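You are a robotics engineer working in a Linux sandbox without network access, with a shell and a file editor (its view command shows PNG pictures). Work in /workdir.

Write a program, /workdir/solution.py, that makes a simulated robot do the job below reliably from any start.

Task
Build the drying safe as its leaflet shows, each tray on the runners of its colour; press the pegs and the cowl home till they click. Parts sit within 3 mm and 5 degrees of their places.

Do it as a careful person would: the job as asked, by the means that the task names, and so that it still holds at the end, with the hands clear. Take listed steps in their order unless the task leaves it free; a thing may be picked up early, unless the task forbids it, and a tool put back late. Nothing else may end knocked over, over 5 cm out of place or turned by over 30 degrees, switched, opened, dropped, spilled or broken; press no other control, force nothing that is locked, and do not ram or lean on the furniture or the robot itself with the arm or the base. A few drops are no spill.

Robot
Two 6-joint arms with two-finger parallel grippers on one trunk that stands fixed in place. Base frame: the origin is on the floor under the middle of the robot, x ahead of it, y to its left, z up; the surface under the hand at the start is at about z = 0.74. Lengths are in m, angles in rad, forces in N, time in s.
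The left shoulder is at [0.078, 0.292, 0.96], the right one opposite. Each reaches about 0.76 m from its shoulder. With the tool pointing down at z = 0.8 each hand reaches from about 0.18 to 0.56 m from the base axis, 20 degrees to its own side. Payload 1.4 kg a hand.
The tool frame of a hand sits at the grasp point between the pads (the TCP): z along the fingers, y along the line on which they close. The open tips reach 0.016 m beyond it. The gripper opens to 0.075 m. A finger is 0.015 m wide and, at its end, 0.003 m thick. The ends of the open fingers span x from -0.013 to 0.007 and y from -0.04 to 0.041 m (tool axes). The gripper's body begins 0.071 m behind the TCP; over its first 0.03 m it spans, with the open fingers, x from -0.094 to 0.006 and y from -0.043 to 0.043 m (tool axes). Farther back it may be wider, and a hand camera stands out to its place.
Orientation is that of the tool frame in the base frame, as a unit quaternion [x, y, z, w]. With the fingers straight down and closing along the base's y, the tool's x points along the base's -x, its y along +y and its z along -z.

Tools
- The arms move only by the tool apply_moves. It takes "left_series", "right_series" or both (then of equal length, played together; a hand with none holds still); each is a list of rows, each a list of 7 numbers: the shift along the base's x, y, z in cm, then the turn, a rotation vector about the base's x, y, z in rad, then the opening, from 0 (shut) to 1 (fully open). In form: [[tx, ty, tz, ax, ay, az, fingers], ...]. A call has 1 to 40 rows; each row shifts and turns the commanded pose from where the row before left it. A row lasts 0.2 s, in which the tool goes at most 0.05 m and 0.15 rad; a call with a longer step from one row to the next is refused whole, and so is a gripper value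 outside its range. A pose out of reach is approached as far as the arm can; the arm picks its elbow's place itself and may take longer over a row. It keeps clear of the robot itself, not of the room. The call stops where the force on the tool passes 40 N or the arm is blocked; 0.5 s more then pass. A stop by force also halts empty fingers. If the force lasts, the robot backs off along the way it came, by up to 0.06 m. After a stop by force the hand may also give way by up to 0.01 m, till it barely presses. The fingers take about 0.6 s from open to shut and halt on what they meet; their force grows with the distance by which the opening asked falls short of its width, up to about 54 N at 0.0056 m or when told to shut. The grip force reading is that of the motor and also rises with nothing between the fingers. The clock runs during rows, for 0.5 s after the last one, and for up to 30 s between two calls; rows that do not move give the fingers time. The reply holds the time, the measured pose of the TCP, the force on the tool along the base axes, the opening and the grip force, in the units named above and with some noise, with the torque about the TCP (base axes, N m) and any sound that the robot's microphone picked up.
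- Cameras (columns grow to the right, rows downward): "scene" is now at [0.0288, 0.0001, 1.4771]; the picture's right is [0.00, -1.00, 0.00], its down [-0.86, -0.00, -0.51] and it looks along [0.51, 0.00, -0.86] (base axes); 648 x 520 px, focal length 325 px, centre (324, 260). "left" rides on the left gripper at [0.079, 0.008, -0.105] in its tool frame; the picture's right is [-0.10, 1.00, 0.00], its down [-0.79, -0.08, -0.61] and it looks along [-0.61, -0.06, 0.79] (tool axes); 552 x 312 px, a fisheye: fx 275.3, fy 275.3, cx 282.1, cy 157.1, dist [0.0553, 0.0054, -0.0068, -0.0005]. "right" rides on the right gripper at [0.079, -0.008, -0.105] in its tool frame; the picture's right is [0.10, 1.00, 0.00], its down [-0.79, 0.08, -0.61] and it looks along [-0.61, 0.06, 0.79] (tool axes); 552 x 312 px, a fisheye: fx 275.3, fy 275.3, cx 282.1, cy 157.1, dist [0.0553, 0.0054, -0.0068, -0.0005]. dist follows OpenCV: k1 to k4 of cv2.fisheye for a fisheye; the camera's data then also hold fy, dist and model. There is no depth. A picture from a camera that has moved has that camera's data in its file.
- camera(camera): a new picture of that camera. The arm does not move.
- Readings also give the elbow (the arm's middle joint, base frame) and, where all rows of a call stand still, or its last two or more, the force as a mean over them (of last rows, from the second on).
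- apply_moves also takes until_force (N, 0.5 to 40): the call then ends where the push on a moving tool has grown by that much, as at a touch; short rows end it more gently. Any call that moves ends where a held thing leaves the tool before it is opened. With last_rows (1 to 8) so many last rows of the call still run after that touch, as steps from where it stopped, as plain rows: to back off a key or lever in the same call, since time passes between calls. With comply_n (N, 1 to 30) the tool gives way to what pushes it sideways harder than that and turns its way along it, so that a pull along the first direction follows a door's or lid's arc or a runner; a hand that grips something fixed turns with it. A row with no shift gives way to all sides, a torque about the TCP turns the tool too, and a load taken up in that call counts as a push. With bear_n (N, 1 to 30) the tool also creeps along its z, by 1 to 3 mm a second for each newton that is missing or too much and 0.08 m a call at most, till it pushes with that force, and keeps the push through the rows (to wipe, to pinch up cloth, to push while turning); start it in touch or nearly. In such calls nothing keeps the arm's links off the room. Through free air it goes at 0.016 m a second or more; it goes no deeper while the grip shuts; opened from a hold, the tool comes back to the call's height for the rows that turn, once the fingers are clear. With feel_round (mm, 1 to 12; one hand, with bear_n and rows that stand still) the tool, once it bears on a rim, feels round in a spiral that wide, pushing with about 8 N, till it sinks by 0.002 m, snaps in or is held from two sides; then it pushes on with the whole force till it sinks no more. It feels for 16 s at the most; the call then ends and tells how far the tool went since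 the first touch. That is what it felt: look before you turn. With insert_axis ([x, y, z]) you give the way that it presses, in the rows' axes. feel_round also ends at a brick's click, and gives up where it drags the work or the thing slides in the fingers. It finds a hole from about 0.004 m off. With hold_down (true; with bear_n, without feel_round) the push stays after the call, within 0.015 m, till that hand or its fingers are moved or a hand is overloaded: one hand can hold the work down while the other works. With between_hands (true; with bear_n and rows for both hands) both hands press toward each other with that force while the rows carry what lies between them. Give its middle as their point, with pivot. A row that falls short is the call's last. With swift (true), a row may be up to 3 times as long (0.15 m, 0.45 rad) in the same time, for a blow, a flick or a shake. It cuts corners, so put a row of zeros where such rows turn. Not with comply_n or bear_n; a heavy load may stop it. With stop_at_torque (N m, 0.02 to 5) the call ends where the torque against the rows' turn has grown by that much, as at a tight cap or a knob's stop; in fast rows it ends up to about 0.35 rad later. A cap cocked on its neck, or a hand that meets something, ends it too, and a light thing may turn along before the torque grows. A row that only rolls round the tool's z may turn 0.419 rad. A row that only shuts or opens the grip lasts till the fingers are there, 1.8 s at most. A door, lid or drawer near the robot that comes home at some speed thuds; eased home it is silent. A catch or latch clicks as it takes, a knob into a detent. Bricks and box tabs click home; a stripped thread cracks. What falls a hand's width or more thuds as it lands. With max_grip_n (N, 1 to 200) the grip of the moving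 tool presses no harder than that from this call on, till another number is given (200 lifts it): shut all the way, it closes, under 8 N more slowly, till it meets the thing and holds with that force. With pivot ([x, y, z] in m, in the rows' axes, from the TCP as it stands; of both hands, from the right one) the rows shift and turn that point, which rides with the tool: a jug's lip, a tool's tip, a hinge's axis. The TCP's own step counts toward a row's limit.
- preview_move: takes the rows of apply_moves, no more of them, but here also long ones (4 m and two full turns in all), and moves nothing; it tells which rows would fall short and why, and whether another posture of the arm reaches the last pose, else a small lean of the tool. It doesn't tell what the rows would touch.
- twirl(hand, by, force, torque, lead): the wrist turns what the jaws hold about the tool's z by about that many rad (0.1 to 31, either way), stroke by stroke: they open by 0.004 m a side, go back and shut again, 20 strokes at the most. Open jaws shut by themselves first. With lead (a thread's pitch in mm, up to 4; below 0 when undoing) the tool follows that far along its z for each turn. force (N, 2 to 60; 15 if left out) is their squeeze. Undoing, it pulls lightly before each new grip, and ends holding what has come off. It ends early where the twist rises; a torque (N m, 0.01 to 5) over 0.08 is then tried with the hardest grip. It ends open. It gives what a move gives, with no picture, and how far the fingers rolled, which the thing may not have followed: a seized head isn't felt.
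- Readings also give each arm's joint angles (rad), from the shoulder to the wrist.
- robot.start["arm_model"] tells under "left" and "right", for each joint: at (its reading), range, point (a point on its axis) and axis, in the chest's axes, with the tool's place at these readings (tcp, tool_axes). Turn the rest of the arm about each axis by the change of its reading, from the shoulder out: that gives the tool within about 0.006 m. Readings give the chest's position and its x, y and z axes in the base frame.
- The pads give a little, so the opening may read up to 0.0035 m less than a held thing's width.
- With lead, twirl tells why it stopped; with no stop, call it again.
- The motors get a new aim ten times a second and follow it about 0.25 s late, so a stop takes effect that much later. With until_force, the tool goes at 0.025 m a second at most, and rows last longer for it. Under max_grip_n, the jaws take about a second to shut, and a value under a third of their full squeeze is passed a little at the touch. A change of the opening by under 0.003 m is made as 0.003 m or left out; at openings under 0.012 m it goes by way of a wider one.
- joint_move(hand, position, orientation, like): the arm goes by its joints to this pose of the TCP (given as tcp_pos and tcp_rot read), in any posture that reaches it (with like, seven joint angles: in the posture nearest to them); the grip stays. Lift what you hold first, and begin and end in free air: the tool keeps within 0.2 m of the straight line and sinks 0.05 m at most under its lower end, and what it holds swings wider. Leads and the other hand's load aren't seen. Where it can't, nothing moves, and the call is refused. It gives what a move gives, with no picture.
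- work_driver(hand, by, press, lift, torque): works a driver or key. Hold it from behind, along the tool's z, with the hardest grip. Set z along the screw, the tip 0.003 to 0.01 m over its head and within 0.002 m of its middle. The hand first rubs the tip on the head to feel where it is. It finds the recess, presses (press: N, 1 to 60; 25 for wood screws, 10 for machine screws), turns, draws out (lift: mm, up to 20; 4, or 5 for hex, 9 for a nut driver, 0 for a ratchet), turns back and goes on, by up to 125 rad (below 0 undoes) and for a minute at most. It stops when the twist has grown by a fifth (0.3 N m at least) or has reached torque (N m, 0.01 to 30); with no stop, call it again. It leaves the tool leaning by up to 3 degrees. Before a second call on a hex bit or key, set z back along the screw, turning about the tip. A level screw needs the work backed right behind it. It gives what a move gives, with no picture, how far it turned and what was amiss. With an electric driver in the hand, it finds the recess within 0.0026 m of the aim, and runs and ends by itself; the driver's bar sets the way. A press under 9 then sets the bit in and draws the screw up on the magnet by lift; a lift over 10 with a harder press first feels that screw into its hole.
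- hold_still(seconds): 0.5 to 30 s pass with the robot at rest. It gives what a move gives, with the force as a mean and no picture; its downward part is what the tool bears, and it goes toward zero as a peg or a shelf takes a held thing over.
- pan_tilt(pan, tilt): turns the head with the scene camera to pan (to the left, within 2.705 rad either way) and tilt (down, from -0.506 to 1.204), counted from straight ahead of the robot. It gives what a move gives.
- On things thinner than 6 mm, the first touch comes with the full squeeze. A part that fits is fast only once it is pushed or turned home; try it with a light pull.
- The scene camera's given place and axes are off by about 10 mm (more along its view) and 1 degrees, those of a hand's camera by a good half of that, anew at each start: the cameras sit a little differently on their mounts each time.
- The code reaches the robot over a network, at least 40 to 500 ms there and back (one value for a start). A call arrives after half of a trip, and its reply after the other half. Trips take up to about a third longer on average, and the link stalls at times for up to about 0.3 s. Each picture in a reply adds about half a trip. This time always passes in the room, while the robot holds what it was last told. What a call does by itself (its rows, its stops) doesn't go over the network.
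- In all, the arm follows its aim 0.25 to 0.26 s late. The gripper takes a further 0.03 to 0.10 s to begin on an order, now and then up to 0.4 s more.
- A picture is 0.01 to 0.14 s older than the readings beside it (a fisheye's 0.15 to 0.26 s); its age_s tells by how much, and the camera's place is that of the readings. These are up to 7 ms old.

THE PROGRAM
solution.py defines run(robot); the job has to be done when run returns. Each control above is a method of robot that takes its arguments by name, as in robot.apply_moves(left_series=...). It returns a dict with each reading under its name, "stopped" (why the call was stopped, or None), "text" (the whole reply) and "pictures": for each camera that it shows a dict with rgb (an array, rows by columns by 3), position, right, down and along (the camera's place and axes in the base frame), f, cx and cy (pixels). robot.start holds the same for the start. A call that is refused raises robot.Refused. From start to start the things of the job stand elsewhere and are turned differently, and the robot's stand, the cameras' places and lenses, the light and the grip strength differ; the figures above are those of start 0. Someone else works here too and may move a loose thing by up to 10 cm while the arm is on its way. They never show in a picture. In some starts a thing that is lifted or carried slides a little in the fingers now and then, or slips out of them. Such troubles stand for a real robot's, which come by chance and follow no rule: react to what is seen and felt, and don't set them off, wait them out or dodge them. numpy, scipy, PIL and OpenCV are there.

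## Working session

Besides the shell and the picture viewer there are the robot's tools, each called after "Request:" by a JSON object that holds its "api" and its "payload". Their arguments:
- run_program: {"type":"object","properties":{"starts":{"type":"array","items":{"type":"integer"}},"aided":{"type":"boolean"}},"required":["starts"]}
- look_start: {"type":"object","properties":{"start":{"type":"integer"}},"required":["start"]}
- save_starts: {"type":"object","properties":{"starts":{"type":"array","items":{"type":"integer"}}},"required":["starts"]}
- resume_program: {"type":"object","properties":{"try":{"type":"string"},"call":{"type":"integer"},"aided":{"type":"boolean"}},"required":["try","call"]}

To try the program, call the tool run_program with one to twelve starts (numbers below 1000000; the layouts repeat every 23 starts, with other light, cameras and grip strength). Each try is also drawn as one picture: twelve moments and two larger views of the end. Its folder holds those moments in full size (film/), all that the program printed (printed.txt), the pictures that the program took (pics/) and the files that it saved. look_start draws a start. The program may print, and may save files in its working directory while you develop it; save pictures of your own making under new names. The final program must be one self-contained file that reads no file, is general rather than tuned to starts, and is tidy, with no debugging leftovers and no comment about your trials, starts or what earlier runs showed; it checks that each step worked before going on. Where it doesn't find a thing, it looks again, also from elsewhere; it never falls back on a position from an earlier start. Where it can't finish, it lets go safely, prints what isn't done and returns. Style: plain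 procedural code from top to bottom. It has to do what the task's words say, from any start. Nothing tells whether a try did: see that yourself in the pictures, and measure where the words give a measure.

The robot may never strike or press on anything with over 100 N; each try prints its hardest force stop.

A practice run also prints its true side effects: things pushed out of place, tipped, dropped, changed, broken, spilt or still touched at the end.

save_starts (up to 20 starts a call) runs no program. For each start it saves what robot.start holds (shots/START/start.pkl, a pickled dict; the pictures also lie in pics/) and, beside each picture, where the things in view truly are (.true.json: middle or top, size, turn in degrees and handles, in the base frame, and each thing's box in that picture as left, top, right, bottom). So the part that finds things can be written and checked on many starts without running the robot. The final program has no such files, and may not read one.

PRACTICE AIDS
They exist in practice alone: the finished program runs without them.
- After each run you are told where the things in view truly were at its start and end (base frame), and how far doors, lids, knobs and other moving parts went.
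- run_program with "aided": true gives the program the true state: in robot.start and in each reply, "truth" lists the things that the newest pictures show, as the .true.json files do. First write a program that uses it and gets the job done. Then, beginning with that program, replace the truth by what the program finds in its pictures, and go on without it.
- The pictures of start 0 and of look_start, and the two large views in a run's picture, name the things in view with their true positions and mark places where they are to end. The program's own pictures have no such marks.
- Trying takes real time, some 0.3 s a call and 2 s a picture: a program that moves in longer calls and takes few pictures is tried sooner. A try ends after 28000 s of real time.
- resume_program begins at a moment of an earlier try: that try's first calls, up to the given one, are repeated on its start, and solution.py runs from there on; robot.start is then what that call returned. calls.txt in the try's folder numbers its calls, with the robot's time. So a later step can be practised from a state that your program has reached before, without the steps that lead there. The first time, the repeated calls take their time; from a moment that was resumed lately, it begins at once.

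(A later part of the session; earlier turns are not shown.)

Request:
{"api": "run_program", "payload": {"starts": [85,86,87,88,89,90,91,92,93,94,95,96]}}

```text
start 85: the program ran to its end; ended at 854 s after 460 calls; force stops 0; side effects: none; picture: runs/040_start85/film.png
truly, at the start (base frame, m): mesh screen middle [0.58, -0.257, 0.799], turned -3.0 degrees; mesh screen middle [0.578, -0.293, 0.799], turned -3.0 degrees; mesh screen middle [0.576, -0.329, 0.799], turned -3.0 degrees; mesh screen middle [0.574, -0.365, 0.799], turned -3.0 degrees; root drying tray middle [0.518, 0.154, 0.751], turned -87.0 degrees; leaf drying tray middle [0.358, 0.327, 0.751], turned -106.0 degrees; flower drying tray middle [0.338, 0.065, 0.751], turned -98.0 degrees; safe roof middle [0.401, -0.27, 0.757], turned -90.0 degrees; roof peg middle [0.466, 0.313, 0.76], turned -86.0 degrees; roof peg middle [0.47, 0.266, 0.76], turned -86.0 degrees; vent cowl middle [0.569, 0.296, 0.755], turned -111.0 degrees; hopper lid middle [0.412, 0.515, 0.749], turned -90.0 degrees; mill crank middle [0.347, 0.613, 0.753], turned -82.0 degrees; ring burr middle [0.462, 0.595, 0.748], turned -90.0 degrees; spacer ring middle [0.512, 0.505, 0.744], turned -90.0 degrees; peg block middle [0.468, 0.289, 0.751], turned -86.0 degrees
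truly, at the end (base frame, m): mesh screen middle [0.527, -0.116, 0.803], turned 0.0 degrees; mesh screen middle [0.461, -0.05, 0.803], turned 90.0 degrees; root drying tray middle [0.528, -0.05, 0.775], turned -90.0 degrees; leaf drying tray middle [0.528, -0.051, 0.805], turned -90.0 degrees; flower drying tray middle [0.528, -0.05, 0.835], turned -90.0 degrees; safe roof middle [0.526, -0.05, 0.871], turned -90.0 degrees; roof peg middle [0.594, 0.017, 0.86], turned -102.0 degrees; roof peg middle [0.46, -0.118, 0.86], turned -107.0 degrees; vent cowl middle [0.526, -0.05, 0.893], turned -132.0 degrees; peg block middle [0.468, 0.289, 0.751], turned -85.0 degrees; hopper lid middle [0.412, 0.515, 0.749], turned -90.0 degrees; spacer ring middle [0.512, 0.505, 0.744], turned -90.0 degrees; mill crank middle [0.347, 0.613, 0.753], turned -82.0 degrees; ring burr middle [0.462, 0.595, 0.748], turned -90.0 degrees; screen stand middle [0.577, -0.311, 0.758], turned -93.0 degrees; burr spindle middle [0.572, 0.585, 0.794], turned -90.0 degrees
The drying safe is built.

start 86: the program ran to its end; ended at 717 s after 452 calls; force stops 0; side effects: none; picture: runs/040_start86/film.png
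truly, at the start (base frame, m): mesh screen middle [0.532, -0.238, 0.799], turned 1.0 degrees; mesh screen middle [0.532, -0.274, 0.799], turned 1.0 degrees; mesh screen middle [0.533, -0.31, 0.799], turned 1.0 degrees; mesh screen middle [0.534, -0.346, 0.799], turned 1.0 degrees; root drying tray middle [0.519, 0.15, 0.751], turned -106.0 degrees; leaf drying tray middle [0.365, 0.299, 0.751], turned -102.0 degrees; flower drying tray middle [0.357, 0.026, 0.751], turned -106.0 degrees; safe roof middle [0.359, -0.199, 0.757], turned -82.0 degrees; roof peg middle [0.489, 0.345, 0.76], turned -74.0 degrees; roof peg middle [0.503, 0.299, 0.76], turned -74.0 degrees; vent cowl middle [0.64, 0.248, 0.755], turned -72.0 degrees; hopper lid middle [0.412, 0.515, 0.749], turned -90.0 degrees; mill crank middle [0.347, 0.613, 0.753], turned -82.0 degrees; ring burr middle [0.462, 0.595, 0.748], turned -90.0 degrees; spacer ring middle [0.512, 0.505, 0.744], turned -90.0 degrees; peg block middle [0.496, 0.322, 0.751], turned -74.0 degrees
truly, at the end (base frame, m): mesh screen middle [0.527, -0.116, 0.803], turned 0.0 degrees; mesh screen middle [0.461, -0.051, 0.803], turned 90.0 degrees; root drying tray middle [0.528, -0.05, 0.775], turned -90.0 degrees; leaf drying tray middle [0.528, -0.05, 0.805], turned -90.0 degrees; flower drying tray middle [0.528, -0.05, 0.835], turned -90.0 degrees; safe roof middle [0.528, -0.051, 0.871], turned -90.0 degrees; roof peg middle [0.595, 0.017, 0.86], turned -94.0 degrees; roof peg middle [0.46, -0.118, 0.86], turned -101.0 degrees; vent cowl middle [0.528, -0.051, 0.893], turned -108.0 degrees; hopper lid middle [0.412, 0.515, 0.749], turned -90.0 degrees; peg block middle [0.497, 0.321, 0.751], turned -74.0 degrees; screen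 stand middle [0.533, -0.292, 0.758], turned -89.0 degrees; spacer ring middle [0.512, 0.505, 0.744], turned -90.0 degrees; mill crank middle [0.347, 0.613, 0.753], turned -82.0 degrees; ring burr middle [0.462, 0.595, 0.748], turned -90.0 degrees; burr spindle middle [0.572, 0.585, 0.794], turned -90.0 degrees
The drying safe is built.

start 87: the program ran to its end; ended at 839 s after 470 calls; force stops 0; side effects: none; picture: runs/040_start87/film.png
truly, at the start (base frame, m): mesh screen middle [0.53, -0.265, 0.799], turned 36.0 degrees; mesh screen middle [0.551, -0.294, 0.799], turned 36.0 degrees; mesh screen middle [0.572, -0.323, 0.799], turned 36.0 degrees; mesh screen middle [0.594, -0.352, 0.799], turned 36.0 degrees; root drying tray middle [0.517, 0.142, 0.751], turned -92.0 degrees; leaf drying tray middle [0.351, 0.31, 0.751], turned -114.0 degrees; flower drying tray middle [0.327, 0.107, 0.751], turned -93.0 degrees; safe roof middle [0.362, -0.286, 0.757], turned -103.0 degrees; roof peg middle [0.488, 0.288, 0.76], turned -111.0 degrees; roof peg middle [0.47, 0.244, 0.76], turned -111.0 degrees; vent cowl middle [0.572, 0.287, 0.755], turned -69.0 degrees; hopper lid middle [0.412, 0.515, 0.749], turned -90.0 degrees; mill crank middle [0.346, 0.613, 0.753], turned -82.0 degrees; ring burr middle [0.462, 0.595, 0.748], turned -90.0 degrees; spacer ring middle [0.512, 0.505, 0.744], turned -90.0 degrees; peg block middle [0.479, 0.266, 0.751], turned -111.0 degrees
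truly, at the end (base frame, m): mesh screen middle [0.527, -0.116, 0.803], turned 0.0 degrees; mesh screen middle [0.461, -0.051, 0.803], turned 90.0 degrees; root drying tray middle [0.528, -0.05, 0.775], turned -90.0 degrees; leaf drying tray middle [0.528, -0.05, 0.805], turned -90.0 degrees; flower drying tray middle [0.528, -0.05, 0.835], turned -90.0 degrees; safe roof middle [0.526, -0.049, 0.871], turned -90.0 degrees; roof peg middle [0.46, -0.118, 0.861], turned -135.0 degrees; roof peg middle [0.595, 0.017, 0.86], turned -120.0 degrees; vent cowl middle [0.526, -0.049, 0.893], turned -89.0 degrees; hopper lid middle [0.412, 0.515, 0.749], turned -90.0 degrees; peg block middle [0.481, 0.266, 0.751], turned -111.0 degrees; screen stand middle [0.561, -0.308, 0.758], turned -54.0 degrees; spacer ring middle [0.512, 0.505, 0.744], turned -90.0 degrees; mill crank middle [0.346, 0.613, 0.753], turned -82.0 degrees; ring burr middle [0.462, 0.595, 0.748], turned -90.0 degrees; burr spindle middle [0.572, 0.585, 0.794], turned -90.0 degrees
The drying safe is built.

start 88: the program ran to its end; ended at 707 s after 418 calls; force stops 0; side effects: none; picture: runs/040_start88/film.png
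truly, at the start (base frame, m): mesh screen middle [0.575, -0.211, 0.799], turned -14.0 degrees; mesh screen middle [0.566, -0.246, 0.799], turned -14.0 degrees; mesh screen middle [0.558, -0.281, 0.799], turned -14.0 degrees; mesh screen middle [0.549, -0.316, 0.799], turned -14.0 degrees; root drying tray middle [0.518, 0.144, 0.751], turned -69.0 degrees; leaf drying tray middle [0.352, 0.295, 0.751], turned -96.0 degrees; flower drying tray middle [0.362, 0.143, 0.751], turned -86.0 degrees; safe roof middle [0.357, -0.269, 0.757], turned -83.0 degrees; roof peg middle [0.463, 0.306, 0.76], turned -68.0 degrees; roof peg middle [0.481, 0.261, 0.76], turned -68.0 degrees; vent cowl middle [0.586, 0.295, 0.755], turned -61.0 degrees; hopper lid middle [0.412, 0.515, 0.749], turned -90.0 degrees; mill crank middle [0.347, 0.613, 0.753], turned -82.0 degrees; ring burr middle [0.462, 0.595, 0.748], turned -90.0 degrees; spacer ring middle [0.512, 0.505, 0.744], turned -90.0 degrees; peg block middle [0.472, 0.283, 0.751], turned -68.0 degrees
truly, at the end (base frame, m): mesh screen middle [0.527, -0.116, 0.803], turned 0.0 degrees; mesh screen middle [0.461, -0.049, 0.803], turned 90.0 degrees; root drying tray middle [0.528, -0.05, 0.775], turned -90.0 degrees; leaf drying tray middle [0.528, -0.05, 0.805], turned -90.0 degrees; flower drying tray middle [0.528, -0.051, 0.835], turned -90.0 degrees; safe roof middle [0.527, -0.05, 0.871], turned -90.0 degrees; roof peg middle [0.595, 0.017, 0.86], turned -87.0 degrees; roof peg middle [0.459, -0.118, 0.86], turned -91.0 degrees; vent cowl middle [0.527, -0.05, 0.893], turned -102.0 degrees; hopper lid middle [0.412, 0.515, 0.749], turned -90.0 degrees; peg block middle [0.472, 0.283, 0.751], turned -68.0 degrees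; spacer ring middle [0.512, 0.505, 0.744], turned -90.0 degrees; mill crank middle [0.347, 0.613, 0.753], turned -82.0 degrees; screen stand middle [0.562, -0.264, 0.758], turned -104.0 degrees; ring burr middle [0.462, 0.595, 0.748], turned -90.0 degrees; burr spindle middle [0.572, 0.585, 0.794], turned -90.0 degrees
The drying safe is built.

start 89: the program ran to its end; ended at 744 s after 454 calls; force stops 0; side effects: none; picture: runs/040_start89/film.png
truly, at the start (base frame, m): mesh screen middle [0.577, -0.248, 0.799], turned -23.0 degrees; mesh screen middle [0.563, -0.281, 0.799], turned -23.0 degrees; mesh screen middle [0.548, -0.314, 0.799], turned -23.0 degrees; mesh screen middle [0.534, -0.348, 0.799], turned -23.0 degrees; root drying tray middle [0.54, 0.151, 0.751], turned -95.0 degrees; leaf drying tray middle [0.371, 0.313, 0.751], turned -80.0 degrees; flower drying tray middle [0.361, 0.056, 0.751], turned -98.0 degrees; safe roof middle [0.356, -0.233, 0.757], turned -95.0 degrees; roof peg middle [0.503, 0.31, 0.76], turned -88.0 degrees; roof peg middle [0.505, 0.262, 0.76], turned -88.0 degrees; vent cowl middle [0.601, 0.252, 0.755], turned -89.0 degrees; hopper lid middle [0.412, 0.515, 0.749], turned -90.0 degrees; mill crank middle [0.347, 0.613, 0.753], turned -82.0 degrees; ring burr middle [0.462, 0.595, 0.748], turned -90.0 degrees; spacer ring middle [0.512, 0.505, 0.744], turned -90.0 degrees; peg block middle [0.504, 0.286, 0.751], turned -88.0 degrees
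truly, at the end (base frame, m): mesh screen middle [0.528, -0.116, 0.803], turned 0.0 degrees; mesh screen middle [0.461, -0.051, 0.803], turned 90.0 degrees; root drying tray middle [0.528, -0.05, 0.775], turned -90.0 degrees; leaf drying tray middle [0.528, -0.051, 0.805], turned -90.0 degrees; flower drying tray middle [0.528, -0.049, 0.835], turned -90.0 degrees; safe roof middle [0.526, -0.05, 0.871], turned -90.0 degrees; roof peg middle [0.459, -0.118, 0.86], turned -118.0 degrees; roof peg middle [0.594, 0.017, 0.861], turned -96.0 degrees; vent cowl middle [0.526, -0.05, 0.893], turned -106.0 degrees; hopper lid middle [0.412, 0.515, 0.749], turned -90.0 degrees; peg block middle [0.503, 0.286, 0.751], turned -87.0 degrees; spacer ring middle [0.512, 0.505, 0.744], turned -90.0 degrees; screen stand middle [0.555, -0.299, 0.758], turned -114.0 degrees; mill crank middle [0.347, 0.613, 0.753], turned -82.0 degrees; ring burr middle [0.462, 0.595, 0.748], turned -90.0 degrees; burr spindle middle [0.572, 0.585, 0.794], turned -90.0 degrees
The drying safe is built.

start 90: the program ran to its end; ended at 726 s after 455 calls; force stops 0; side effects: none; picture: runs/040_start90/film.png
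truly, at the start (base frame, m): mesh screen middle [0.545, -0.262, 0.799], turned 11.0 degrees; mesh screen middle [0.553, -0.297, 0.799], turned 11.0 degrees; mesh screen middle [0.56, -0.332, 0.799], turned 11.0 degrees; mesh screen middle [0.567, -0.368, 0.799], turned 11.0 degrees; root drying tray middle [0.513, 0.129, 0.751], turned -75.0 degrees; leaf drying tray middle [0.377, 0.277, 0.751], turned -90.0 degrees; flower drying tray middle [0.351, 0.123, 0.751], turned -78.0 degrees; safe roof middle [0.356, -0.254, 0.757], turned -95.0 degrees; roof peg middle [0.52, 0.326, 0.76], turned -99.0 degrees; roof peg middle [0.512, 0.278, 0.76], turned -99.0 degrees; vent cowl middle [0.622, 0.215, 0.755], turned -97.0 degrees; hopper lid middle [0.412, 0.515, 0.749], turned -90.0 degrees; mill crank middle [0.347, 0.613, 0.753], turned -82.0 degrees; ring burr middle [0.462, 0.595, 0.748], turned -90.0 degrees; spacer ring middle [0.512, 0.505, 0.744], turned -90.0 degrees; peg block middle [0.516, 0.302, 0.751], turned -99.0 degrees
truly, at the end (base frame, m): mesh screen middle [0.527, -0.117, 0.803], turned 0.0 degrees; mesh screen middle [0.461, -0.051, 0.803], turned 90.0 degrees; root drying tray middle [0.528, -0.049, 0.775], turned -90.0 degrees; leaf drying tray middle [0.528, -0.049, 0.805], turned -90.0 degrees; flower drying tray middle [0.528, -0.051, 0.835], turned -90.0 degrees; safe roof middle [0.528, -0.05, 0.871], turned -90.0 degrees; roof peg middle [0.46, -0.118, 0.86], turned -131.0 degrees; roof peg middle [0.595, 0.017, 0.86], turned -115.0 degrees; vent cowl middle [0.528, -0.05, 0.893], turned -109.0 degrees; hopper lid middle [0.412, 0.515, 0.749], turned -90.0 degrees; peg block middle [0.516, 0.302, 0.751], turned -99.0 degrees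; spacer ring middle [0.512, 0.505, 0.744], turned -90.0 degrees; screen stand middle [0.556, -0.315, 0.758], turned -79.0 degrees; mill crank middle [0.347, 0.613, 0.753], turned -82.0 degrees; ring burr middle [0.462, 0.595, 0.748], turned -90.0 degrees; burr spindle middle [0.572, 0.585, 0.794], turned -90.0 degrees
The drying safe is built.

start 91: the program ran to its end; ended at 877 s after 442 calls; force stops 0; side effects: none; picture: runs/040_start91/film.png
truly, at the start (base frame, m): mesh screen middle [0.55, -0.256, 0.799], turned -6.0 degrees; mesh screen middle [0.547, -0.292, 0.799], turned -6.0 degrees; mesh screen middle [0.543, -0.327, 0.799], turned -6.0 degrees; mesh screen middle [0.539, -0.363, 0.799], turned -6.0 degrees; root drying tray middle [0.511, 0.142, 0.751], turned -89.0 degrees; leaf drying tray middle [0.332, 0.263, 0.751], turned -85.0 degrees; flower drying tray middle [0.344, 0.09, 0.751], turned -80.0 degrees; safe roof middle [0.362, -0.247, 0.757], turned -88.0 degrees; roof peg middle [0.478, 0.34, 0.76], turned -98.0 degrees; roof peg middle [0.472, 0.292, 0.76], turned -98.0 degrees; vent cowl middle [0.572, 0.298, 0.755], turned -94.0 degrees; hopper lid middle [0.412, 0.515, 0.749], turned -90.0 degrees; mill crank middle [0.347, 0.613, 0.753], turned -82.0 degrees; ring burr middle [0.462, 0.595, 0.748], turned -90.0 degrees; spacer ring middle [0.512, 0.505, 0.744], turned -90.0 degrees; peg block middle [0.475, 0.316, 0.751], turned -98.0 degrees
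truly, at the end (base frame, m): mesh screen middle [0.526, -0.116, 0.803], turned 0.0 degrees; mesh screen middle [0.461, -0.05, 0.804], turned 90.0 degrees; root drying tray middle [0.528, -0.051, 0.775], turned -90.0 degrees; leaf drying tray middle [0.528, -0.05, 0.805], turned -90.0 degrees; flower drying tray middle [0.528, -0.05, 0.835], turned -90.0 degrees; safe roof middle [0.527, -0.049, 0.871], turned -90.0 degrees; roof peg middle [0.459, -0.118, 0.86], turned -132.0 degrees; roof peg middle [0.594, 0.017, 0.86], turned -118.0 degrees; vent cowl middle [0.527, -0.049, 0.893], turned -117.0 degrees; peg block middle [0.475, 0.317, 0.751], turned -98.0 degrees; hopper lid middle [0.412, 0.515, 0.749], turned -90.0 degrees; screen stand middle [0.545, -0.31, 0.758], turned -96.0 degrees; spacer ring middle [0.512, 0.505, 0.744], turned -90.0 degrees; mill crank middle [0.347, 0.613, 0.753], turned -82.0 degrees; ring burr middle [0.462, 0.595, 0.748], turned -90.0 degrees; burr spindle middle [0.572, 0.585, 0.794], turned -90.0 degrees
The drying safe is built.

start 92: the program ran to its end; ended at 761 s after 490 calls; force stops 0; side effects: none; picture: runs/040_start92/film.png
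truly, at the start (base frame, m): mesh screen middle [0.538, -0.227, 0.799], turned 17.0 degrees; mesh screen middle [0.549, -0.261, 0.799], turned 17.0 degrees; mesh screen middle [0.56, -0.296, 0.799], turned 17.0 degrees; mesh screen middle [0.57, -0.33, 0.799], turned 17.0 degrees; root drying tray middle [0.577, 0.158, 0.751], turned -80.0 degrees; leaf drying tray middle [0.353, 0.312, 0.751], turned -113.0 degrees; flower drying tray middle [0.37, 0.026, 0.751], turned -120.0 degrees; safe roof middle [0.357, -0.304, 0.757], turned -91.0 degrees; roof peg middle [0.494, 0.338, 0.76], turned -111.0 degrees; roof peg middle [0.477, 0.294, 0.76], turned -111.0 degrees; vent cowl middle [0.648, 0.286, 0.755], turned -84.0 degrees; hopper lid middle [0.412, 0.515, 0.749], turned -90.0 degrees; mill crank middle [0.347, 0.613, 0.753], turned -82.0 degrees; ring burr middle [0.462, 0.595, 0.748], turned -90.0 degrees; spacer ring middle [0.512, 0.505, 0.744], turned -90.0 degrees; peg block middle [0.485, 0.316, 0.751], turned -111.0 degrees
truly, at the end (base frame, m): mesh screen middle [0.527, -0.116, 0.803], turned 0.0 degrees; mesh screen middle [0.461, -0.05, 0.804], turned 90.0 degrees; root drying tray middle [0.528, -0.051, 0.775], turned -90.0 degrees; leaf drying tray middle [0.528, -0.051, 0.805], turned -90.0 degrees; flower drying tray middle [0.528, -0.05, 0.835], turned -90.0 degrees; safe roof middle [0.527, -0.049, 0.871], turned -90.0 degrees; roof peg middle [0.459, -0.118, 0.86], turned -141.0 degrees; roof peg middle [0.595, 0.017, 0.86], turned -124.0 degrees; vent cowl middle [0.527, -0.049, 0.893], turned -125.0 degrees; hopper lid middle [0.412, 0.515, 0.749], turned -90.0 degrees; peg block middle [0.486, 0.316, 0.751], turned -111.0 degrees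; mill crank middle [0.347, 0.613, 0.753], turned -82.0 degrees; spacer ring middle [0.512, 0.505, 0.744], turned -90.0 degrees; screen stand middle [0.554, -0.278, 0.758], turned -73.0 degrees; ring burr middle [0.462, 0.595, 0.748], turned -90.0 degrees; burr spindle middle [0.572, 0.585, 0.794], turned -90.0 degrees
The drying safe is built.

start 93: the program ran to its end; ended at 803 s after 467 calls; force stops 0; side effects: none; picture: runs/040_start93/film.png
truly, at the start (base frame, m): mesh screen middle [0.538, -0.241, 0.799], turned 1.0 degrees; mesh screen middle [0.539, -0.277, 0.799], turned 1.0 degrees; mesh screen middle [0.539, -0.313, 0.799], turned 1.0 degrees; mesh screen middle [0.54, -0.349, 0.799], turned 1.0 degrees; root drying tray middle [0.639, 0.161, 0.751], turned -96.0 degrees; leaf drying tray middle [0.349, 0.319, 0.751], turned -115.0 degrees; flower drying tray middle [0.38, 0.163, 0.751], turned -78.0 degrees; safe roof middle [0.359, -0.252, 0.757], turned -91.0 degrees; roof peg middle [0.478, 0.344, 0.76], turned -79.0 degrees; roof peg middle [0.487, 0.297, 0.76], turned -79.0 degrees; vent cowl middle [0.672, 0.281, 0.755], turned -82.0 degrees; peg block middle [0.483, 0.321, 0.751], turned -79.0 degrees; screen stand middle [0.539, -0.295, 0.758], turned -89.0 degrees; top board middle [0.537, -0.62, 0.76], turned 0.0 degrees; hopper lid middle [0.412, 0.515, 0.749], turned -90.0 degrees; corrugated card middle [0.537, -0.706, 0.756], turned 0.0 degrees
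truly, at the end (base frame, m): mesh screen middle [0.528, -0.116, 0.803], turned 0.0 degrees; mesh screen middle [0.461, -0.05, 0.803], turned 90.0 degrees; root drying tray middle [0.528, -0.05, 0.775], turned -90.0 degrees; leaf drying tray middle [0.528, -0.049, 0.805], turned -90.0 degrees; flower drying tray middle [0.528, -0.05, 0.835], turned -90.0 degrees; safe roof middle [0.526, -0.049, 0.871], turned -90.0 degrees; roof peg middle [0.595, 0.018, 0.86], turned -98.0 degrees; roof peg middle [0.46, -0.118, 0.86], turned -107.0 degrees; vent cowl middle [0.526, -0.049, 0.893], turned -101.0 degrees; peg block middle [0.482, 0.32, 0.751], turned -79.0 degrees; hopper lid middle [0.412, 0.515, 0.749], turned -90.0 degrees; screen stand middle [0.539, -0.295, 0.758], turned -89.0 degrees; spacer ring middle [0.512, 0.505, 0.744], turned -90.0 degrees; mill crank middle [0.346, 0.613, 0.753], turned -82.0 degrees; ring burr middle [0.462, 0.595, 0.748], turned -90.0 degrees; burr spindle middle [0.572, 0.585, 0.794], turned -90.0 degrees
The drying safe is built.

start 94: the program ran to its end; ended at 752 s after 488 calls; force stops 0; side effects: none; picture: runs/040_start94/film.png
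truly, at the start (base frame, m): mesh screen middle [0.53, -0.216, 0.799], turned 16.0 degrees; mesh screen middle [0.54, -0.251, 0.799], turned 16.0 degrees; mesh screen middle [0.55, -0.285, 0.799], turned 16.0 degrees; mesh screen middle [0.56, -0.32, 0.799], turned 16.0 degrees; root drying tray middle [0.518, 0.147, 0.751], turned -93.0 degrees; leaf drying tray middle [0.326, 0.3, 0.751], turned -94.0 degrees; flower drying tray middle [0.349, 0.096, 0.751], turned -97.0 degrees; safe roof middle [0.377, -0.258, 0.757], turned -90.0 degrees; roof peg middle [0.495, 0.352, 0.76], turned -122.0 degrees; roof peg middle [0.47, 0.311, 0.76], turned -122.0 degrees; vent cowl middle [0.689, 0.18, 0.755], turned -64.0 degrees; peg block middle [0.482, 0.331, 0.751], turned -122.0 degrees; top board middle [0.537, -0.62, 0.76], turned 0.0 degrees; screen stand middle [0.545, -0.268, 0.758], turned -74.0 degrees; corrugated card middle [0.537, -0.706, 0.756], turned 0.0 degrees
truly, at the end (base frame, m): mesh screen middle [0.527, -0.117, 0.803], turned 0.0 degrees; mesh screen middle [0.461, -0.049, 0.803], turned 90.0 degrees; root drying tray middle [0.528, -0.051, 0.775], turned -90.0 degrees; leaf drying tray middle [0.528, -0.05, 0.805], turned -90.0 degrees; flower drying tray middle [0.528, -0.049, 0.835], turned -90.0 degrees; safe roof middle [0.526, -0.05, 0.871], turned -90.0 degrees; roof peg middle [0.46, -0.118, 0.86], turned -159.0 degrees; roof peg middle [0.595, 0.017, 0.86], turned -141.0 degrees; vent cowl middle [0.526, -0.05, 0.893], turned -73.0 degrees; peg block middle [0.482, 0.331, 0.751], turned -122.0 degrees; hopper lid middle [0.412, 0.515, 0.749], turned -90.0 degrees; spacer ring middle [0.512, 0.505, 0.744], turned -90.0 degrees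; screen stand middle [0.545, -0.268, 0.758], turned -74.0 degrees; mill crank middle [0.347, 0.613, 0.753], turned -82.0 degrees; ring burr middle [0.462, 0.595, 0.748], turned -90.0 degrees; burr spindle middle [0.572, 0.585, 0.794], turned -90.0 degrees
The drying safe is built.

start 95: the program ran to its end; ended at 743 s after 498 calls; force stops 0; side effects: none; picture: runs/040_start95/film.png
truly, at the start (base frame, m): mesh screen middle [0.561, -0.213, 0.799], turned -8.0 degrees; mesh screen middle [0.555, -0.248, 0.799], turned -8.0 degrees; mesh screen middle [0.55, -0.284, 0.799], turned -8.0 degrees; mesh screen middle [0.545, -0.32, 0.799], turned -8.0 degrees; root drying tray middle [0.551, 0.146, 0.751], turned -114.0 degrees; leaf drying tray middle [0.346, 0.312, 0.751], turned -96.0 degrees; flower drying tray middle [0.336, 0.067, 0.751], turned -84.0 degrees; safe roof middle [0.37, -0.238, 0.757], turned -96.0 degrees; roof peg middle [0.465, 0.326, 0.76], turned -89.0 degrees; roof peg middle [0.466, 0.278, 0.76], turned -89.0 degrees; vent cowl middle [0.694, 0.271, 0.755], turned -71.0 degrees; hopper lid middle [0.412, 0.515, 0.749], turned -90.0 degrees; mill crank middle [0.346, 0.613, 0.753], turned -82.0 degrees; ring burr middle [0.462, 0.595, 0.748], turned -90.0 degrees; spacer ring middle [0.512, 0.505, 0.744], turned -90.0 degrees; peg block middle [0.465, 0.302, 0.751], turned -89.0 degrees
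truly, at the end (base frame, m): mesh screen middle [0.527, -0.116, 0.803], turned 0.0 degrees; mesh screen middle [0.461, -0.051, 0.803], turned 90.0 degrees; root drying tray middle [0.528, -0.05, 0.775], turned -90.0 degrees; leaf drying tray middle [0.528, -0.05, 0.805], turned -90.0 degrees; flower drying tray middle [0.528, -0.051, 0.835], turned -90.0 degrees; safe roof middle [0.526, -0.049, 0.871], turned -90.0 degrees; roof peg middle [0.46, -0.118, 0.86], turned -121.0 degrees; roof peg middle [0.595, 0.018, 0.861], turned -94.0 degrees; vent cowl middle [0.526, -0.049, 0.893], turned -91.0 degrees; peg block middle [0.465, 0.302, 0.751], turned -89.0 degrees; hopper lid middle [0.412, 0.515, 0.749], turned -90.0 degrees; spacer ring middle [0.512, 0.505, 0.744], turned -90.0 degrees; mill crank middle [0.346, 0.613, 0.753], turned -82.0 degrees; screen stand middle [0.553, -0.266, 0.758], turned -98.0 degrees; ring burr middle [0.462, 0.595, 0.748], turned -90.0 degrees; burr spindle middle [0.572, 0.585, 0.794], turned -90.0 degrees
The drying safe is built.

start 96: the program ran to its end; ended at 755 s after 447 calls; force stops 1, the hardest at 40 N; side effects: none; picture: runs/040_start96/film.png
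truly, at the start (base frame, m): mesh screen middle [0.554, -0.227, 0.799], turned -13.0 degrees; mesh screen middle [0.546, -0.262, 0.799], turned -13.0 degrees; mesh screen middle [0.538, -0.297, 0.799], turned -13.0 degrees; mesh screen middle [0.529, -0.332, 0.799], turned -13.0 degrees; root drying tray middle [0.501, 0.134, 0.751], turned -86.0 degrees; leaf drying tray middle [0.354, 0.299, 0.751], turned -100.0 degrees; flower drying tray middle [0.358, 0.128, 0.751], turned -86.0 degrees; safe roof middle [0.361, -0.275, 0.757], turned -81.0 degrees; roof peg middle [0.472, 0.334, 0.76], turned -58.0 degrees; roof peg middle [0.498, 0.293, 0.76], turned -58.0 degrees; vent cowl middle [0.663, 0.225, 0.755], turned -123.0 degrees; hopper lid middle [0.412, 0.515, 0.749], turned -90.0 degrees; mill crank middle [0.346, 0.613, 0.753], turned -82.0 degrees; ring burr middle [0.462, 0.595, 0.748], turned -90.0 degrees; spacer ring middle [0.512, 0.505, 0.744], turned -90.0 degrees; peg block middle [0.485, 0.314, 0.751], turned -58.0 degrees
truly, at the end (base frame, m): mesh screen middle [0.527, -0.116, 0.804], turned 0.0 degrees; mesh screen middle [0.461, -0.05, 0.803], turned 90.0 degrees; root drying tray middle [0.528, -0.051, 0.775], turned -90.0 degrees; leaf drying tray middle [0.528, -0.05, 0.805], turned -90.0 degrees; flower drying tray middle [0.528, -0.05, 0.835], turned -90.0 degrees; safe roof middle [0.528, -0.05, 0.871], turned -90.0 degrees; roof peg middle [0.595, 0.017, 0.86], turned -79.0 degrees; roof peg middle [0.459, -0.117, 0.86], turned -82.0 degrees; vent cowl middle [0.528, -0.05, 0.893], turned -162.0 degrees; hopper lid middle [0.412, 0.515, 0.749], turned -90.0 degrees; peg block middle [0.485, 0.314, 0.751], turned -58.0 degrees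; mill crank middle [0.346, 0.613, 0.753], turned -82.0 degrees; screen stand middle [0.542, -0.28, 0.758], turned -103.0 degrees; spacer ring middle [0.512, 0.505, 0.744], turned -90.0 degrees; ring burr middle [0.462, 0.595, 0.748], turned -90.0 degrees; burr spindle middle [0.572, 0.585, 0.794], turned -90.0 degrees
The drying safe is built.
```

```bash
cd /workdir; ls runs/040_start96 runs/040_start96/film; ls runs/040_start96/pics | wc -l; head -5 runs/040_start96/calls.txt | cut -c1-300; for d in runs/040_start*; do echo $d $(grep -c -i "left the tool" $d/calls.txt) $(grep -c -i "thud" $d/calls.txt) $(grep -c -i "snap\|click" $d/calls.txt) $(grep -c -i "force" $d/calls.txt) $(grep -c -i "block" $d/calls.txt); done
```

```text
runs/040_start96:
calls.txt
film
film.png
pics
printed.txt
solution.py

runs/040_start96/film:
00_0s.png
01_38s.png
02_62s.png
03_102s.png
04_133s.png
05_188s.png
06_235s.png
07_326s.png
08_412s.png
09_568s.png
10_668s.png
11_755s.png
344
1 1.2 s pan_tilt
2 3.5 s apply_moves
3 5.8 s apply_moves
4 6.0 s camera
5 6.9 s camera
runs/040_start85 0 0 0 0 0
runs/040_start86 0 0 0 0 0
runs/040_start87 0 0 0 0 0
runs/040_start88 0 0 0 0 0
runs/040_start89 0 0 0 0 0
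runs/040_start90 0 0 0 0 0
runs/040_start91 0 0 0 0 0
runs/040_start92 0 0 0 0 0
runs/040_start93 0 0 0 0 0
runs/040_start94 0 0 0 0 0
runs/040_start95 0 0 0 0 0
runs/040_start96 0 0 0 0 0
```

View /workdir/runs/040_start96/film.png

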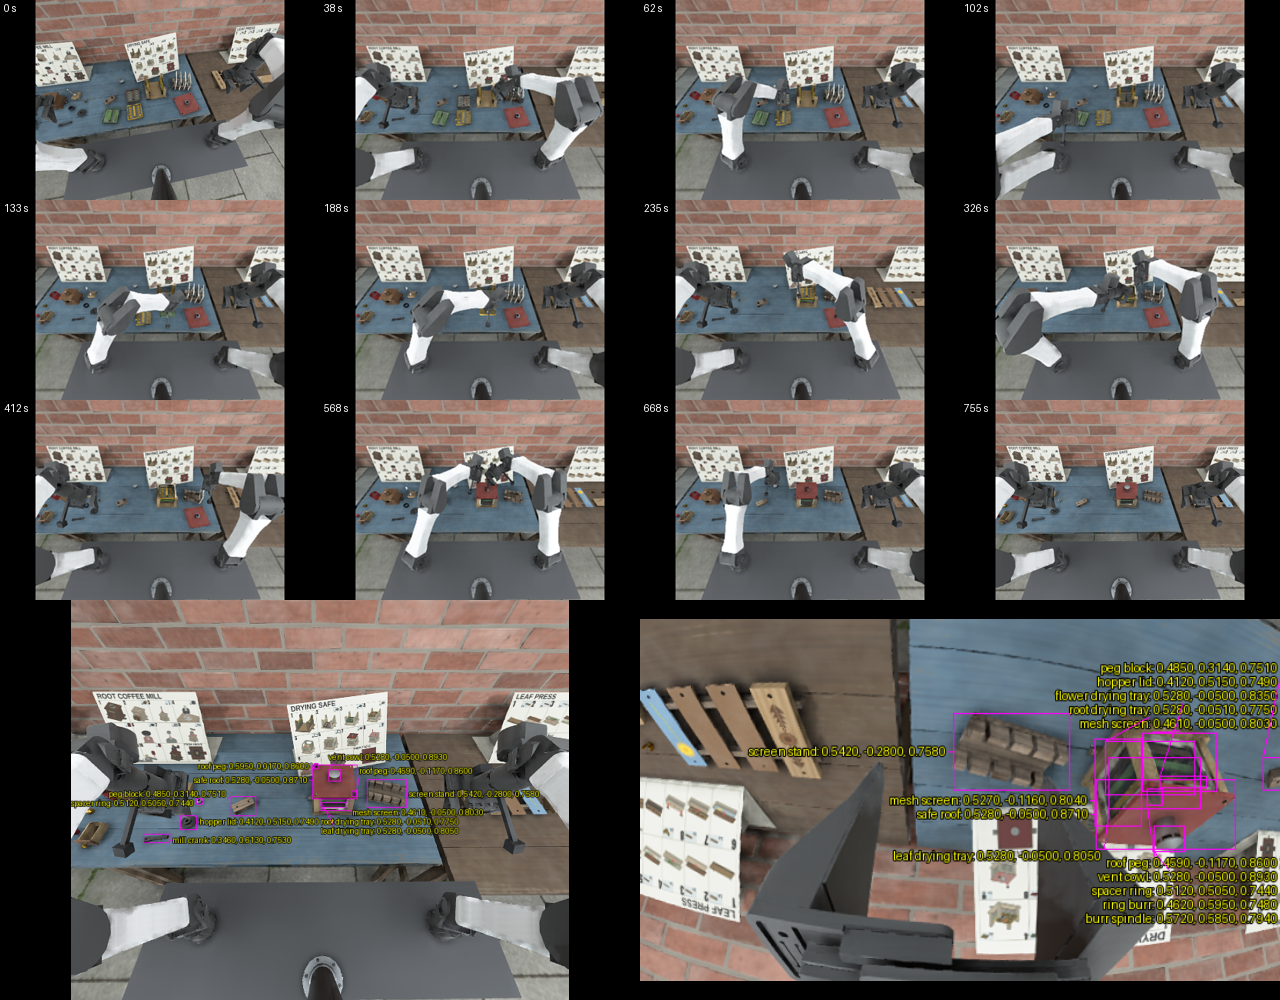

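```bash
cd /workdir; ls runs/040_start96/pics | head -12; cat runs/040_start96/pics/$(ls runs/040_start96/pics | grep json | sed -n 8p) | head -c 700; echo; for d in runs/039_start* runs/040_start*; do echo $d scene: $(ls $d/pics 2>/dev/null | grep "scene.png" | sed 's/_scene.png//' | tr '\n' ' ') lost: $(grep -c "left the tool" $d/log.txt 2>/dev/null); done; python - <<'E'
import ast
s=open('solution.py').read(); t=ast.parse(s)
for f in t.body:
    if isinstance(f,ast.FunctionDef) and f.name in('pick','lose','find','sight','overviews','holds'):
        print(ast.get_source_segment(s,f)); print()
E
```

```text
000_left.json
000_left.png
000_right.json
000_right.png
000_scene.json
000_scene.png
005_scene.json
005_scene.png
006_left.json
006_left.png
009_left.json
009_left.png
{"position": [0.2867, -0.0484, 0.9078], "right": [0.1097, 0.9911, 0.0756], "down": [0.2108, -0.0975, 0.9727], "along": [0.9713, -0.0908, -0.2197], "f": 275.3, "cx": 282.1, "cy": 157.1, "fy": 275.3, "dist": [0.0553, 0.0054, -0.0068, -0.0005], "model": "fisheye", "age_s": 0.204}
runs/039_start73 scene: 000 005 lost: 0
runs/039_start74 scene: 000 005 lost: 0
runs/039_start75 scene: 000 005 lost: 1
runs/039_start76 scene: 000 005 lost: 1
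runs/039_start77 scene: 000 005 lost: 0
runs/039_start78 scene: 000 005 lost: 0
runs/039_start79 scene: 000 005 lost: 0
runs/039_start80 scene: 000 005 lost: 1
runs/039_start81 scene: 000 005 lost: 0
runs/039_start82 scene: 000 005 lost: 1
runs/039_start83 scene: 000 005 lost: 0
runs/039_start84 scene: 000 005 lost: 0
runs/040_start85 scene: 000 005 lost:
runs/040_start86 scene: 000 005 lost:
runs/040_start87 scene: 000 005 lost:
runs/040_start88 scene: 000 005 lost:
runs/040_start89 scene: 000 005 lost:
runs/040_start90 scene: 000 005 lost:
runs/040_start91 scene: 000 005 lost:
runs/040_start92 scene: 000 005 lost:
runs/040_start93 scene: 000 005 lost:
runs/040_start94 scene: 000 005 lost:
runs/040_start95 scene: 000 005 lost:
runs/040_start96 scene: 000 005 lost:
def overviews(world):
    """Pictures of the bench: from the head with the hands out of the way, then from the hands."""
    for hand in HANDS:
        park(world, hand)
    yield snap(world, "scene")
    for x in (0.55, 0.38):
        for y in (0.3, 0.1, -0.15, -0.33):
            hand, point = "left" if y > 0 else "right", np.array([x, y, BENCH])
            if watch(world, hand, point, bearing(world, hand, point), 0.33, 45):
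                yield snap(world, hand)
                park(world, hand)

def find(world, name):
    """Makes sure where a thing on the bench is: looks where it was last, then searches the whole bench."""
    if name in world["things"] and inspect(world, name):
        return True
    tried = []
    for view in overviews(world):
        for score, T in spot(world, view, name):
            if score > 0.5 and all(norm(T[:2, 3] - place) > 0.02 for place in tried):
                tried.append(T[:2, 3])
                enter(world, name, T)
                if inspect(world, name):
                    return True
    return False

def holds(world, hand, name):
    width = GRIPS[kind_of(name)]["width"] * MM
    return max(width - 7 * MM, width / 2) < world["arms"][hand]["opening"] < width + 2.5 * MM

def sight(world, hand, name):
    """Measures a part that waits to be picked up, together with its holder; if it may lean in that, also by itself."""
    if is_placed(world, name):
        return observe(world, name, [hand])
    view, holder = snap(world, hand), holder_of(world, name)
    seen = see(world, view, holder or name) > 0
    if seen and holder and name in world["disturbed"]:
        see(world, view, name)
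    return seen

def pick(world, name, entry):
    """Finds a part and picks it up, looking for it anew after each try that leaves the hands empty."""
    for _ in range(8):
        if not is_placed(world, name) and not find(world, holder_of(world, name) or name):
            return False
        if name == "cowl" and pose_of(world, name)[2, 2] < 0.7:
            turn_up(world, name)
        else:
            take_to_fit(world, name, entry)
        if holder_of(world, name) in HANDS:
            return True
    return False

def lose(world, hand, name):
    """Notes where a part that has slipped out will have fallen: back into its holder, into the safe or onto the bench."""
    errand, T, kind = world["errands"][name], pose_of(world, name), kind_of(name)
    set_grip(world, hand, GRIPS[kind]["open"] * MM)
    put(world, name, None, flat(*T[:2, 3], BENCH, yaw_of(T)), SPOTTED)
    world["disturbed"].add(name)
    # A part that has to be pressed home stays near the rim when it merely drops in.
    landing = raised(errand["seat"], 0.7 * DEPTHS[kind] if kind in PRESSED else 0)
    for holder, place in (errand["origin"], (errand["site"], landing)):
        x, y, z = (inv(pose_of(world, holder) @ place) @ T)[:3, 3]
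        if holder and abs(x) < (0.05 if kind == "tray" else 0.006) and abs(y) < 0.006:
            rest(world, name, holder, place @ flat(x, y, 0) if kind == "tray" else raised(place, min(z, 0)))
    rise(world, hand, 0.036)
```

```bash
cd /workdir; python - <<'E'
import ast
s=open('solution.py').read(); t=ast.parse(s)
for f in t.body:
    if isinstance(f,ast.FunctionDef) and f.name in('inspect','take_to_fit','take','set_grip','grasp'):
        print(ast.get_source_segment(s,f)); print()
E
grep -n -B12 -A22 "left the tool" runs/039_start75/log.txt | cut -c1-170; grep -n "lose\|LOSE" runs/039_start*/log.txt | cut -c1-150
```

```text
def set_grip(world, hand, opening):
    """Opens or shuts the fingers to a width in m."""
    arm = world["arms"][hand]
    if abs(arm["grip"] - opening / FULL_OPENING) > 1e-3:
        arm["grip"] = opening / FULL_OPENING
        send(world, hand, [arm["aim"]] * 3)

def inspect(world, name):
    """Looks at a thing on the bench from close by, from one side after another, till it shows at the place looked at."""
    hand = hand_for(world, name)
    for aside in (0, 25, -15):
        before = pose_of(world, name)
        point = carry(before, (0, 0, 0.05 if name == "stand" else 0.01))
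        if watch(world, hand, point, bearing(world, hand, point) - HANDS[hand] * aside, 0.25 if name == "stand" else 0.21):
            if recognise(world, snap(world, hand), name) and norm(gap(before, pose_of(world, name))[:3]) < 0.025:
                return True
    return False

def take(world, hand, name, grip):
    """Closes in on a part, looking before every step, and grips it. Tells whether the hand then has it."""
    park(world, other(hand))
    set_grip(world, hand, GRIPS[kind_of(name)]["open"] * MM)
    target = pose_of(world, name) @ grip
    if not travel(world, hand, raised(target, 0.045)):
        return False
    for height, allowed in ((0.022, 0.02), (0, 0.004), (None, 0.003)):
        if not sight(world, hand, name):
            break
        planned, target = target, pose_of(world, name) @ grip
        off = gap(planned, target)
        if norm(off[:3]) + 0.04 * norm(off[3:]) > allowed:
            break
        if not arrive(world, hand, raised(target, height or 0), 2.5 * MM if height else 1.3 * MM):
            world["disturbed"].add(name)
            break
        if height is None and grasp(world, hand, name):
            return True
    rise(world, hand, 0.036)
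    return False

def grasp(world, hand, name):
    """Shuts the fingers on a part and lifts it, unless it is in the safe."""
    kind, placed = kind_of(name), is_placed(world, name)
    set_grip(world, hand, 0)
    if not holds(world, hand, name):
        set_grip(world, hand, GRIPS[kind]["open"] * MM)
        return False
    held = inv(pose_of(world, hand)) @ pose_of(world, name)
    held = shifted(held, (0, -carry(held, (0, 0, GRIPS[kind]["points"][0][2] * MM))[1], 0))
    if not placed:
        world["errands"][name]["origin"] = holder_of(world, name), world["values"][name]
    put(world, name, hand, held, recast(spread([1.2, 0.5, 1.2], [1, 1.5, 1]), held))
    loosen(world, hand + " wander", WANDER)
    world["disturbed"].discard(name)
    if not placed:
        rise(world, hand, 0.036, 0.008, free=False)
    if holds(world, hand, name):
        see(world, snap(world, hand), name, least=0.3)
    return True

def take_to_fit(world, name, entry):
    """Takes a part in a grip with which it can be brought by way of its entry to its seat; if neither hand has such a
    grip, moves the part to a better place."""
    errand, near = world["errands"][name], hand_for(world, name)
    site, seat = pose_of(world, errand["site"]), errand["seat"]
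    for hand in (near, other(near)):
        plan = plan_grip(world, hand, name, [site @ seat, site @ raised(seat, 0.02), site @ seat @ entry])
        if plan:
            if take(world, hand, name, plan[0]):
                errand["seat"] = seat @ plan[1]
            return
    if holder_of(world, name) is None:
        move_aside(world, near, name)

243-[111|181]    move l  [346. 157. 787.] by [  0.5  -0.7 -21.7] err [ 1.1 -1.1  1.2 -0.1 -0.1 -0.1] F [0.3 0.7 0.8] op27.6
244-[112|181]    see l flower tray OK q0.73 e13.2 chi0 [ 0.3  0.1  0.   0.  -0.   0.1] sd [0.5 0.1 0.3 0.1 0.1 0.1]
245-[113|183]    move l  [346. 157. 765.] by [ -1.1   1.1 -23.2] err [-0.3  0.8  0.1 -0.1 -0.3  0.2] F [-0.4  0.2  0.3] op27.6
246-[114|183]    see l flower tray OK q0.66 e10.9 chi1 [ 0.3  0.5 -0.2 -0.1  0.   0. ] sd [0.5 0.1 0.2 0.1 0.1 0.1]
247-[115|184]    move l  [346. 158. 765.] by [ 0.3 -0.3 -0.3] err [-0.4  0.1 -0.5 -0.   0.   0.1] F [-0.5 -0.1  0.4] op27.6
248-[115|184]    grasp left flower tray
249-[115|184]      set_grip left 0
250-[117|188]      move l  [346. 158. 800.] by [ 0.4  0.1 36.1] err [-0.1  0.1 -0.1 -0.1  0.  -0.1] F [ 0.3 -1.4 -1.7] op11.2
251-[118|188]      see l flower tray OK q0.70 e11.2 chi0 [ 0.   0.1 -0.1  0.1  0.1  0.2] sd [0.5 0.1 0.2 0.1 0.1 0.1]
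252-[118|188]    =grasp True
253-[118|188]  =take True
254-[118|188]  slide_in
255:[119|191]    TEXT ['stopped in row 5 (left hand): the held thing left the tool; the commanded pose is now the measured one']
256-[119|191]    move l STOPPED [370. -49. 882.] by [  23.7 -206.9   81.9] err [-21.8 205.8 -25.6   0.3  -2.3  16.1] F [-0.3  0.9 -1.8] op0.0
257-[119|191]    travel FAILED
258-[119|191]  =slide_in False
259-[119|191]  lose left flower tray
260-[119|191]    set_grip left 0.028
261-[121|194]    move l  [348. 157. 892.] by [ 0.3  0.2 36.1] err [ 0.   0.1  1.8 -0.2 -0.2 -0. ] F [ 0.5 -0.2 -1. ] op28.0
262-[121|194]  find flower tray
263-[122|198]    move l  [309. 173. 818.] by [-39.6  16.  -76.6] err [-0.9 -0.1 -2.5  0.5 -0.2  0. ] F [ 0.3 -0.2  0.6] op28.0
264-[123|198]    recognise flower tray
265-[123|198]      spot left flower tray [(0.58, 362.0, 153.0, 15), (0.52, 398.0, 165.0, -75), (0.49, 374.0, 117.0, 20)]
266-[123|198]      see l flower tray OK q0.70 e14.0 chi1 [-1.   1.8 -0.5 -0.1 -0.2 -0.2] sd [0.5 0.4 0.5 0.2 0.2 0.1]
267-[123|198]      see l flower tray OK q0.70 e14.0 chi1 [-1.8 -1.1 -0.5 -0.1 -0.2  1. ] sd [0.5 0.4 0.5 0.2 0.2 0.1]
268-[123|198]      see l flower tray OK q0.55 e7.5 chi62 [-10.4  24.9  -7.5  -0.7  -0.5   1.3] sd [0.5 0.7 0.6 0.2 0.2 0.2]
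269-[123|198]      see l flower tray OK q0.70 e11.5 chi14 [-0.8 36.9 -0.5 -0.1 -0.2 -4. ] sd [0.5 0.6 0.5 0.2 0.2 0.1]
270-[123|198]      see l flower tray OK q0.53 e8.9 chi50 [-4.4  1.3 -6.3 -0.6 -1.1  0.3] sd [0.5 0.5 0.6 0.2 0.2 0.2]
271-[123|198]      see l flower tray OK q0.55 e9.0 chi55 [ -8.1 -13.   -7.5  -0.7  -0.5   1.3] sd [0.5 0.6 0.6 0.2 0.2 0.2]
272-[123|198]      see l flower tray OK q0.70 e14.0 chi16 [-39.7  -3.4  -0.5  -0.1  -0.2   1. ] sd [0.6 0.4 0.5 0.2 0.2 0.1]
273-[123|198]      see l flower tray NO q0.31 e0.0 chi68 [13.4 -9.5  3.   1.8  2.7 -2.3] sd [0.9 0.8 0.8 0.4 0.5 0.4]
274-[123|198]    =recognise True
275-[123|198]  =find True
276-[123|198]  plan left flower tray (array([-8.,  0., 25.]), 'pitch', 40, 'yaw', 0)
277-[123|198]  take left flower tray
runs/039_start75/log.txt:259:[119|191]  lose left flower tray
runs/039_start75/log.txt:712:[338|522]  lose right roof
runs/039_start76/log.txt:256:[119|207]  lose left flower tray
runs/039_start80/log.txt:72:[41|71]  lose left root tray
runs/039_start82/log.txt:70:[41|66]  lose left root tray
```

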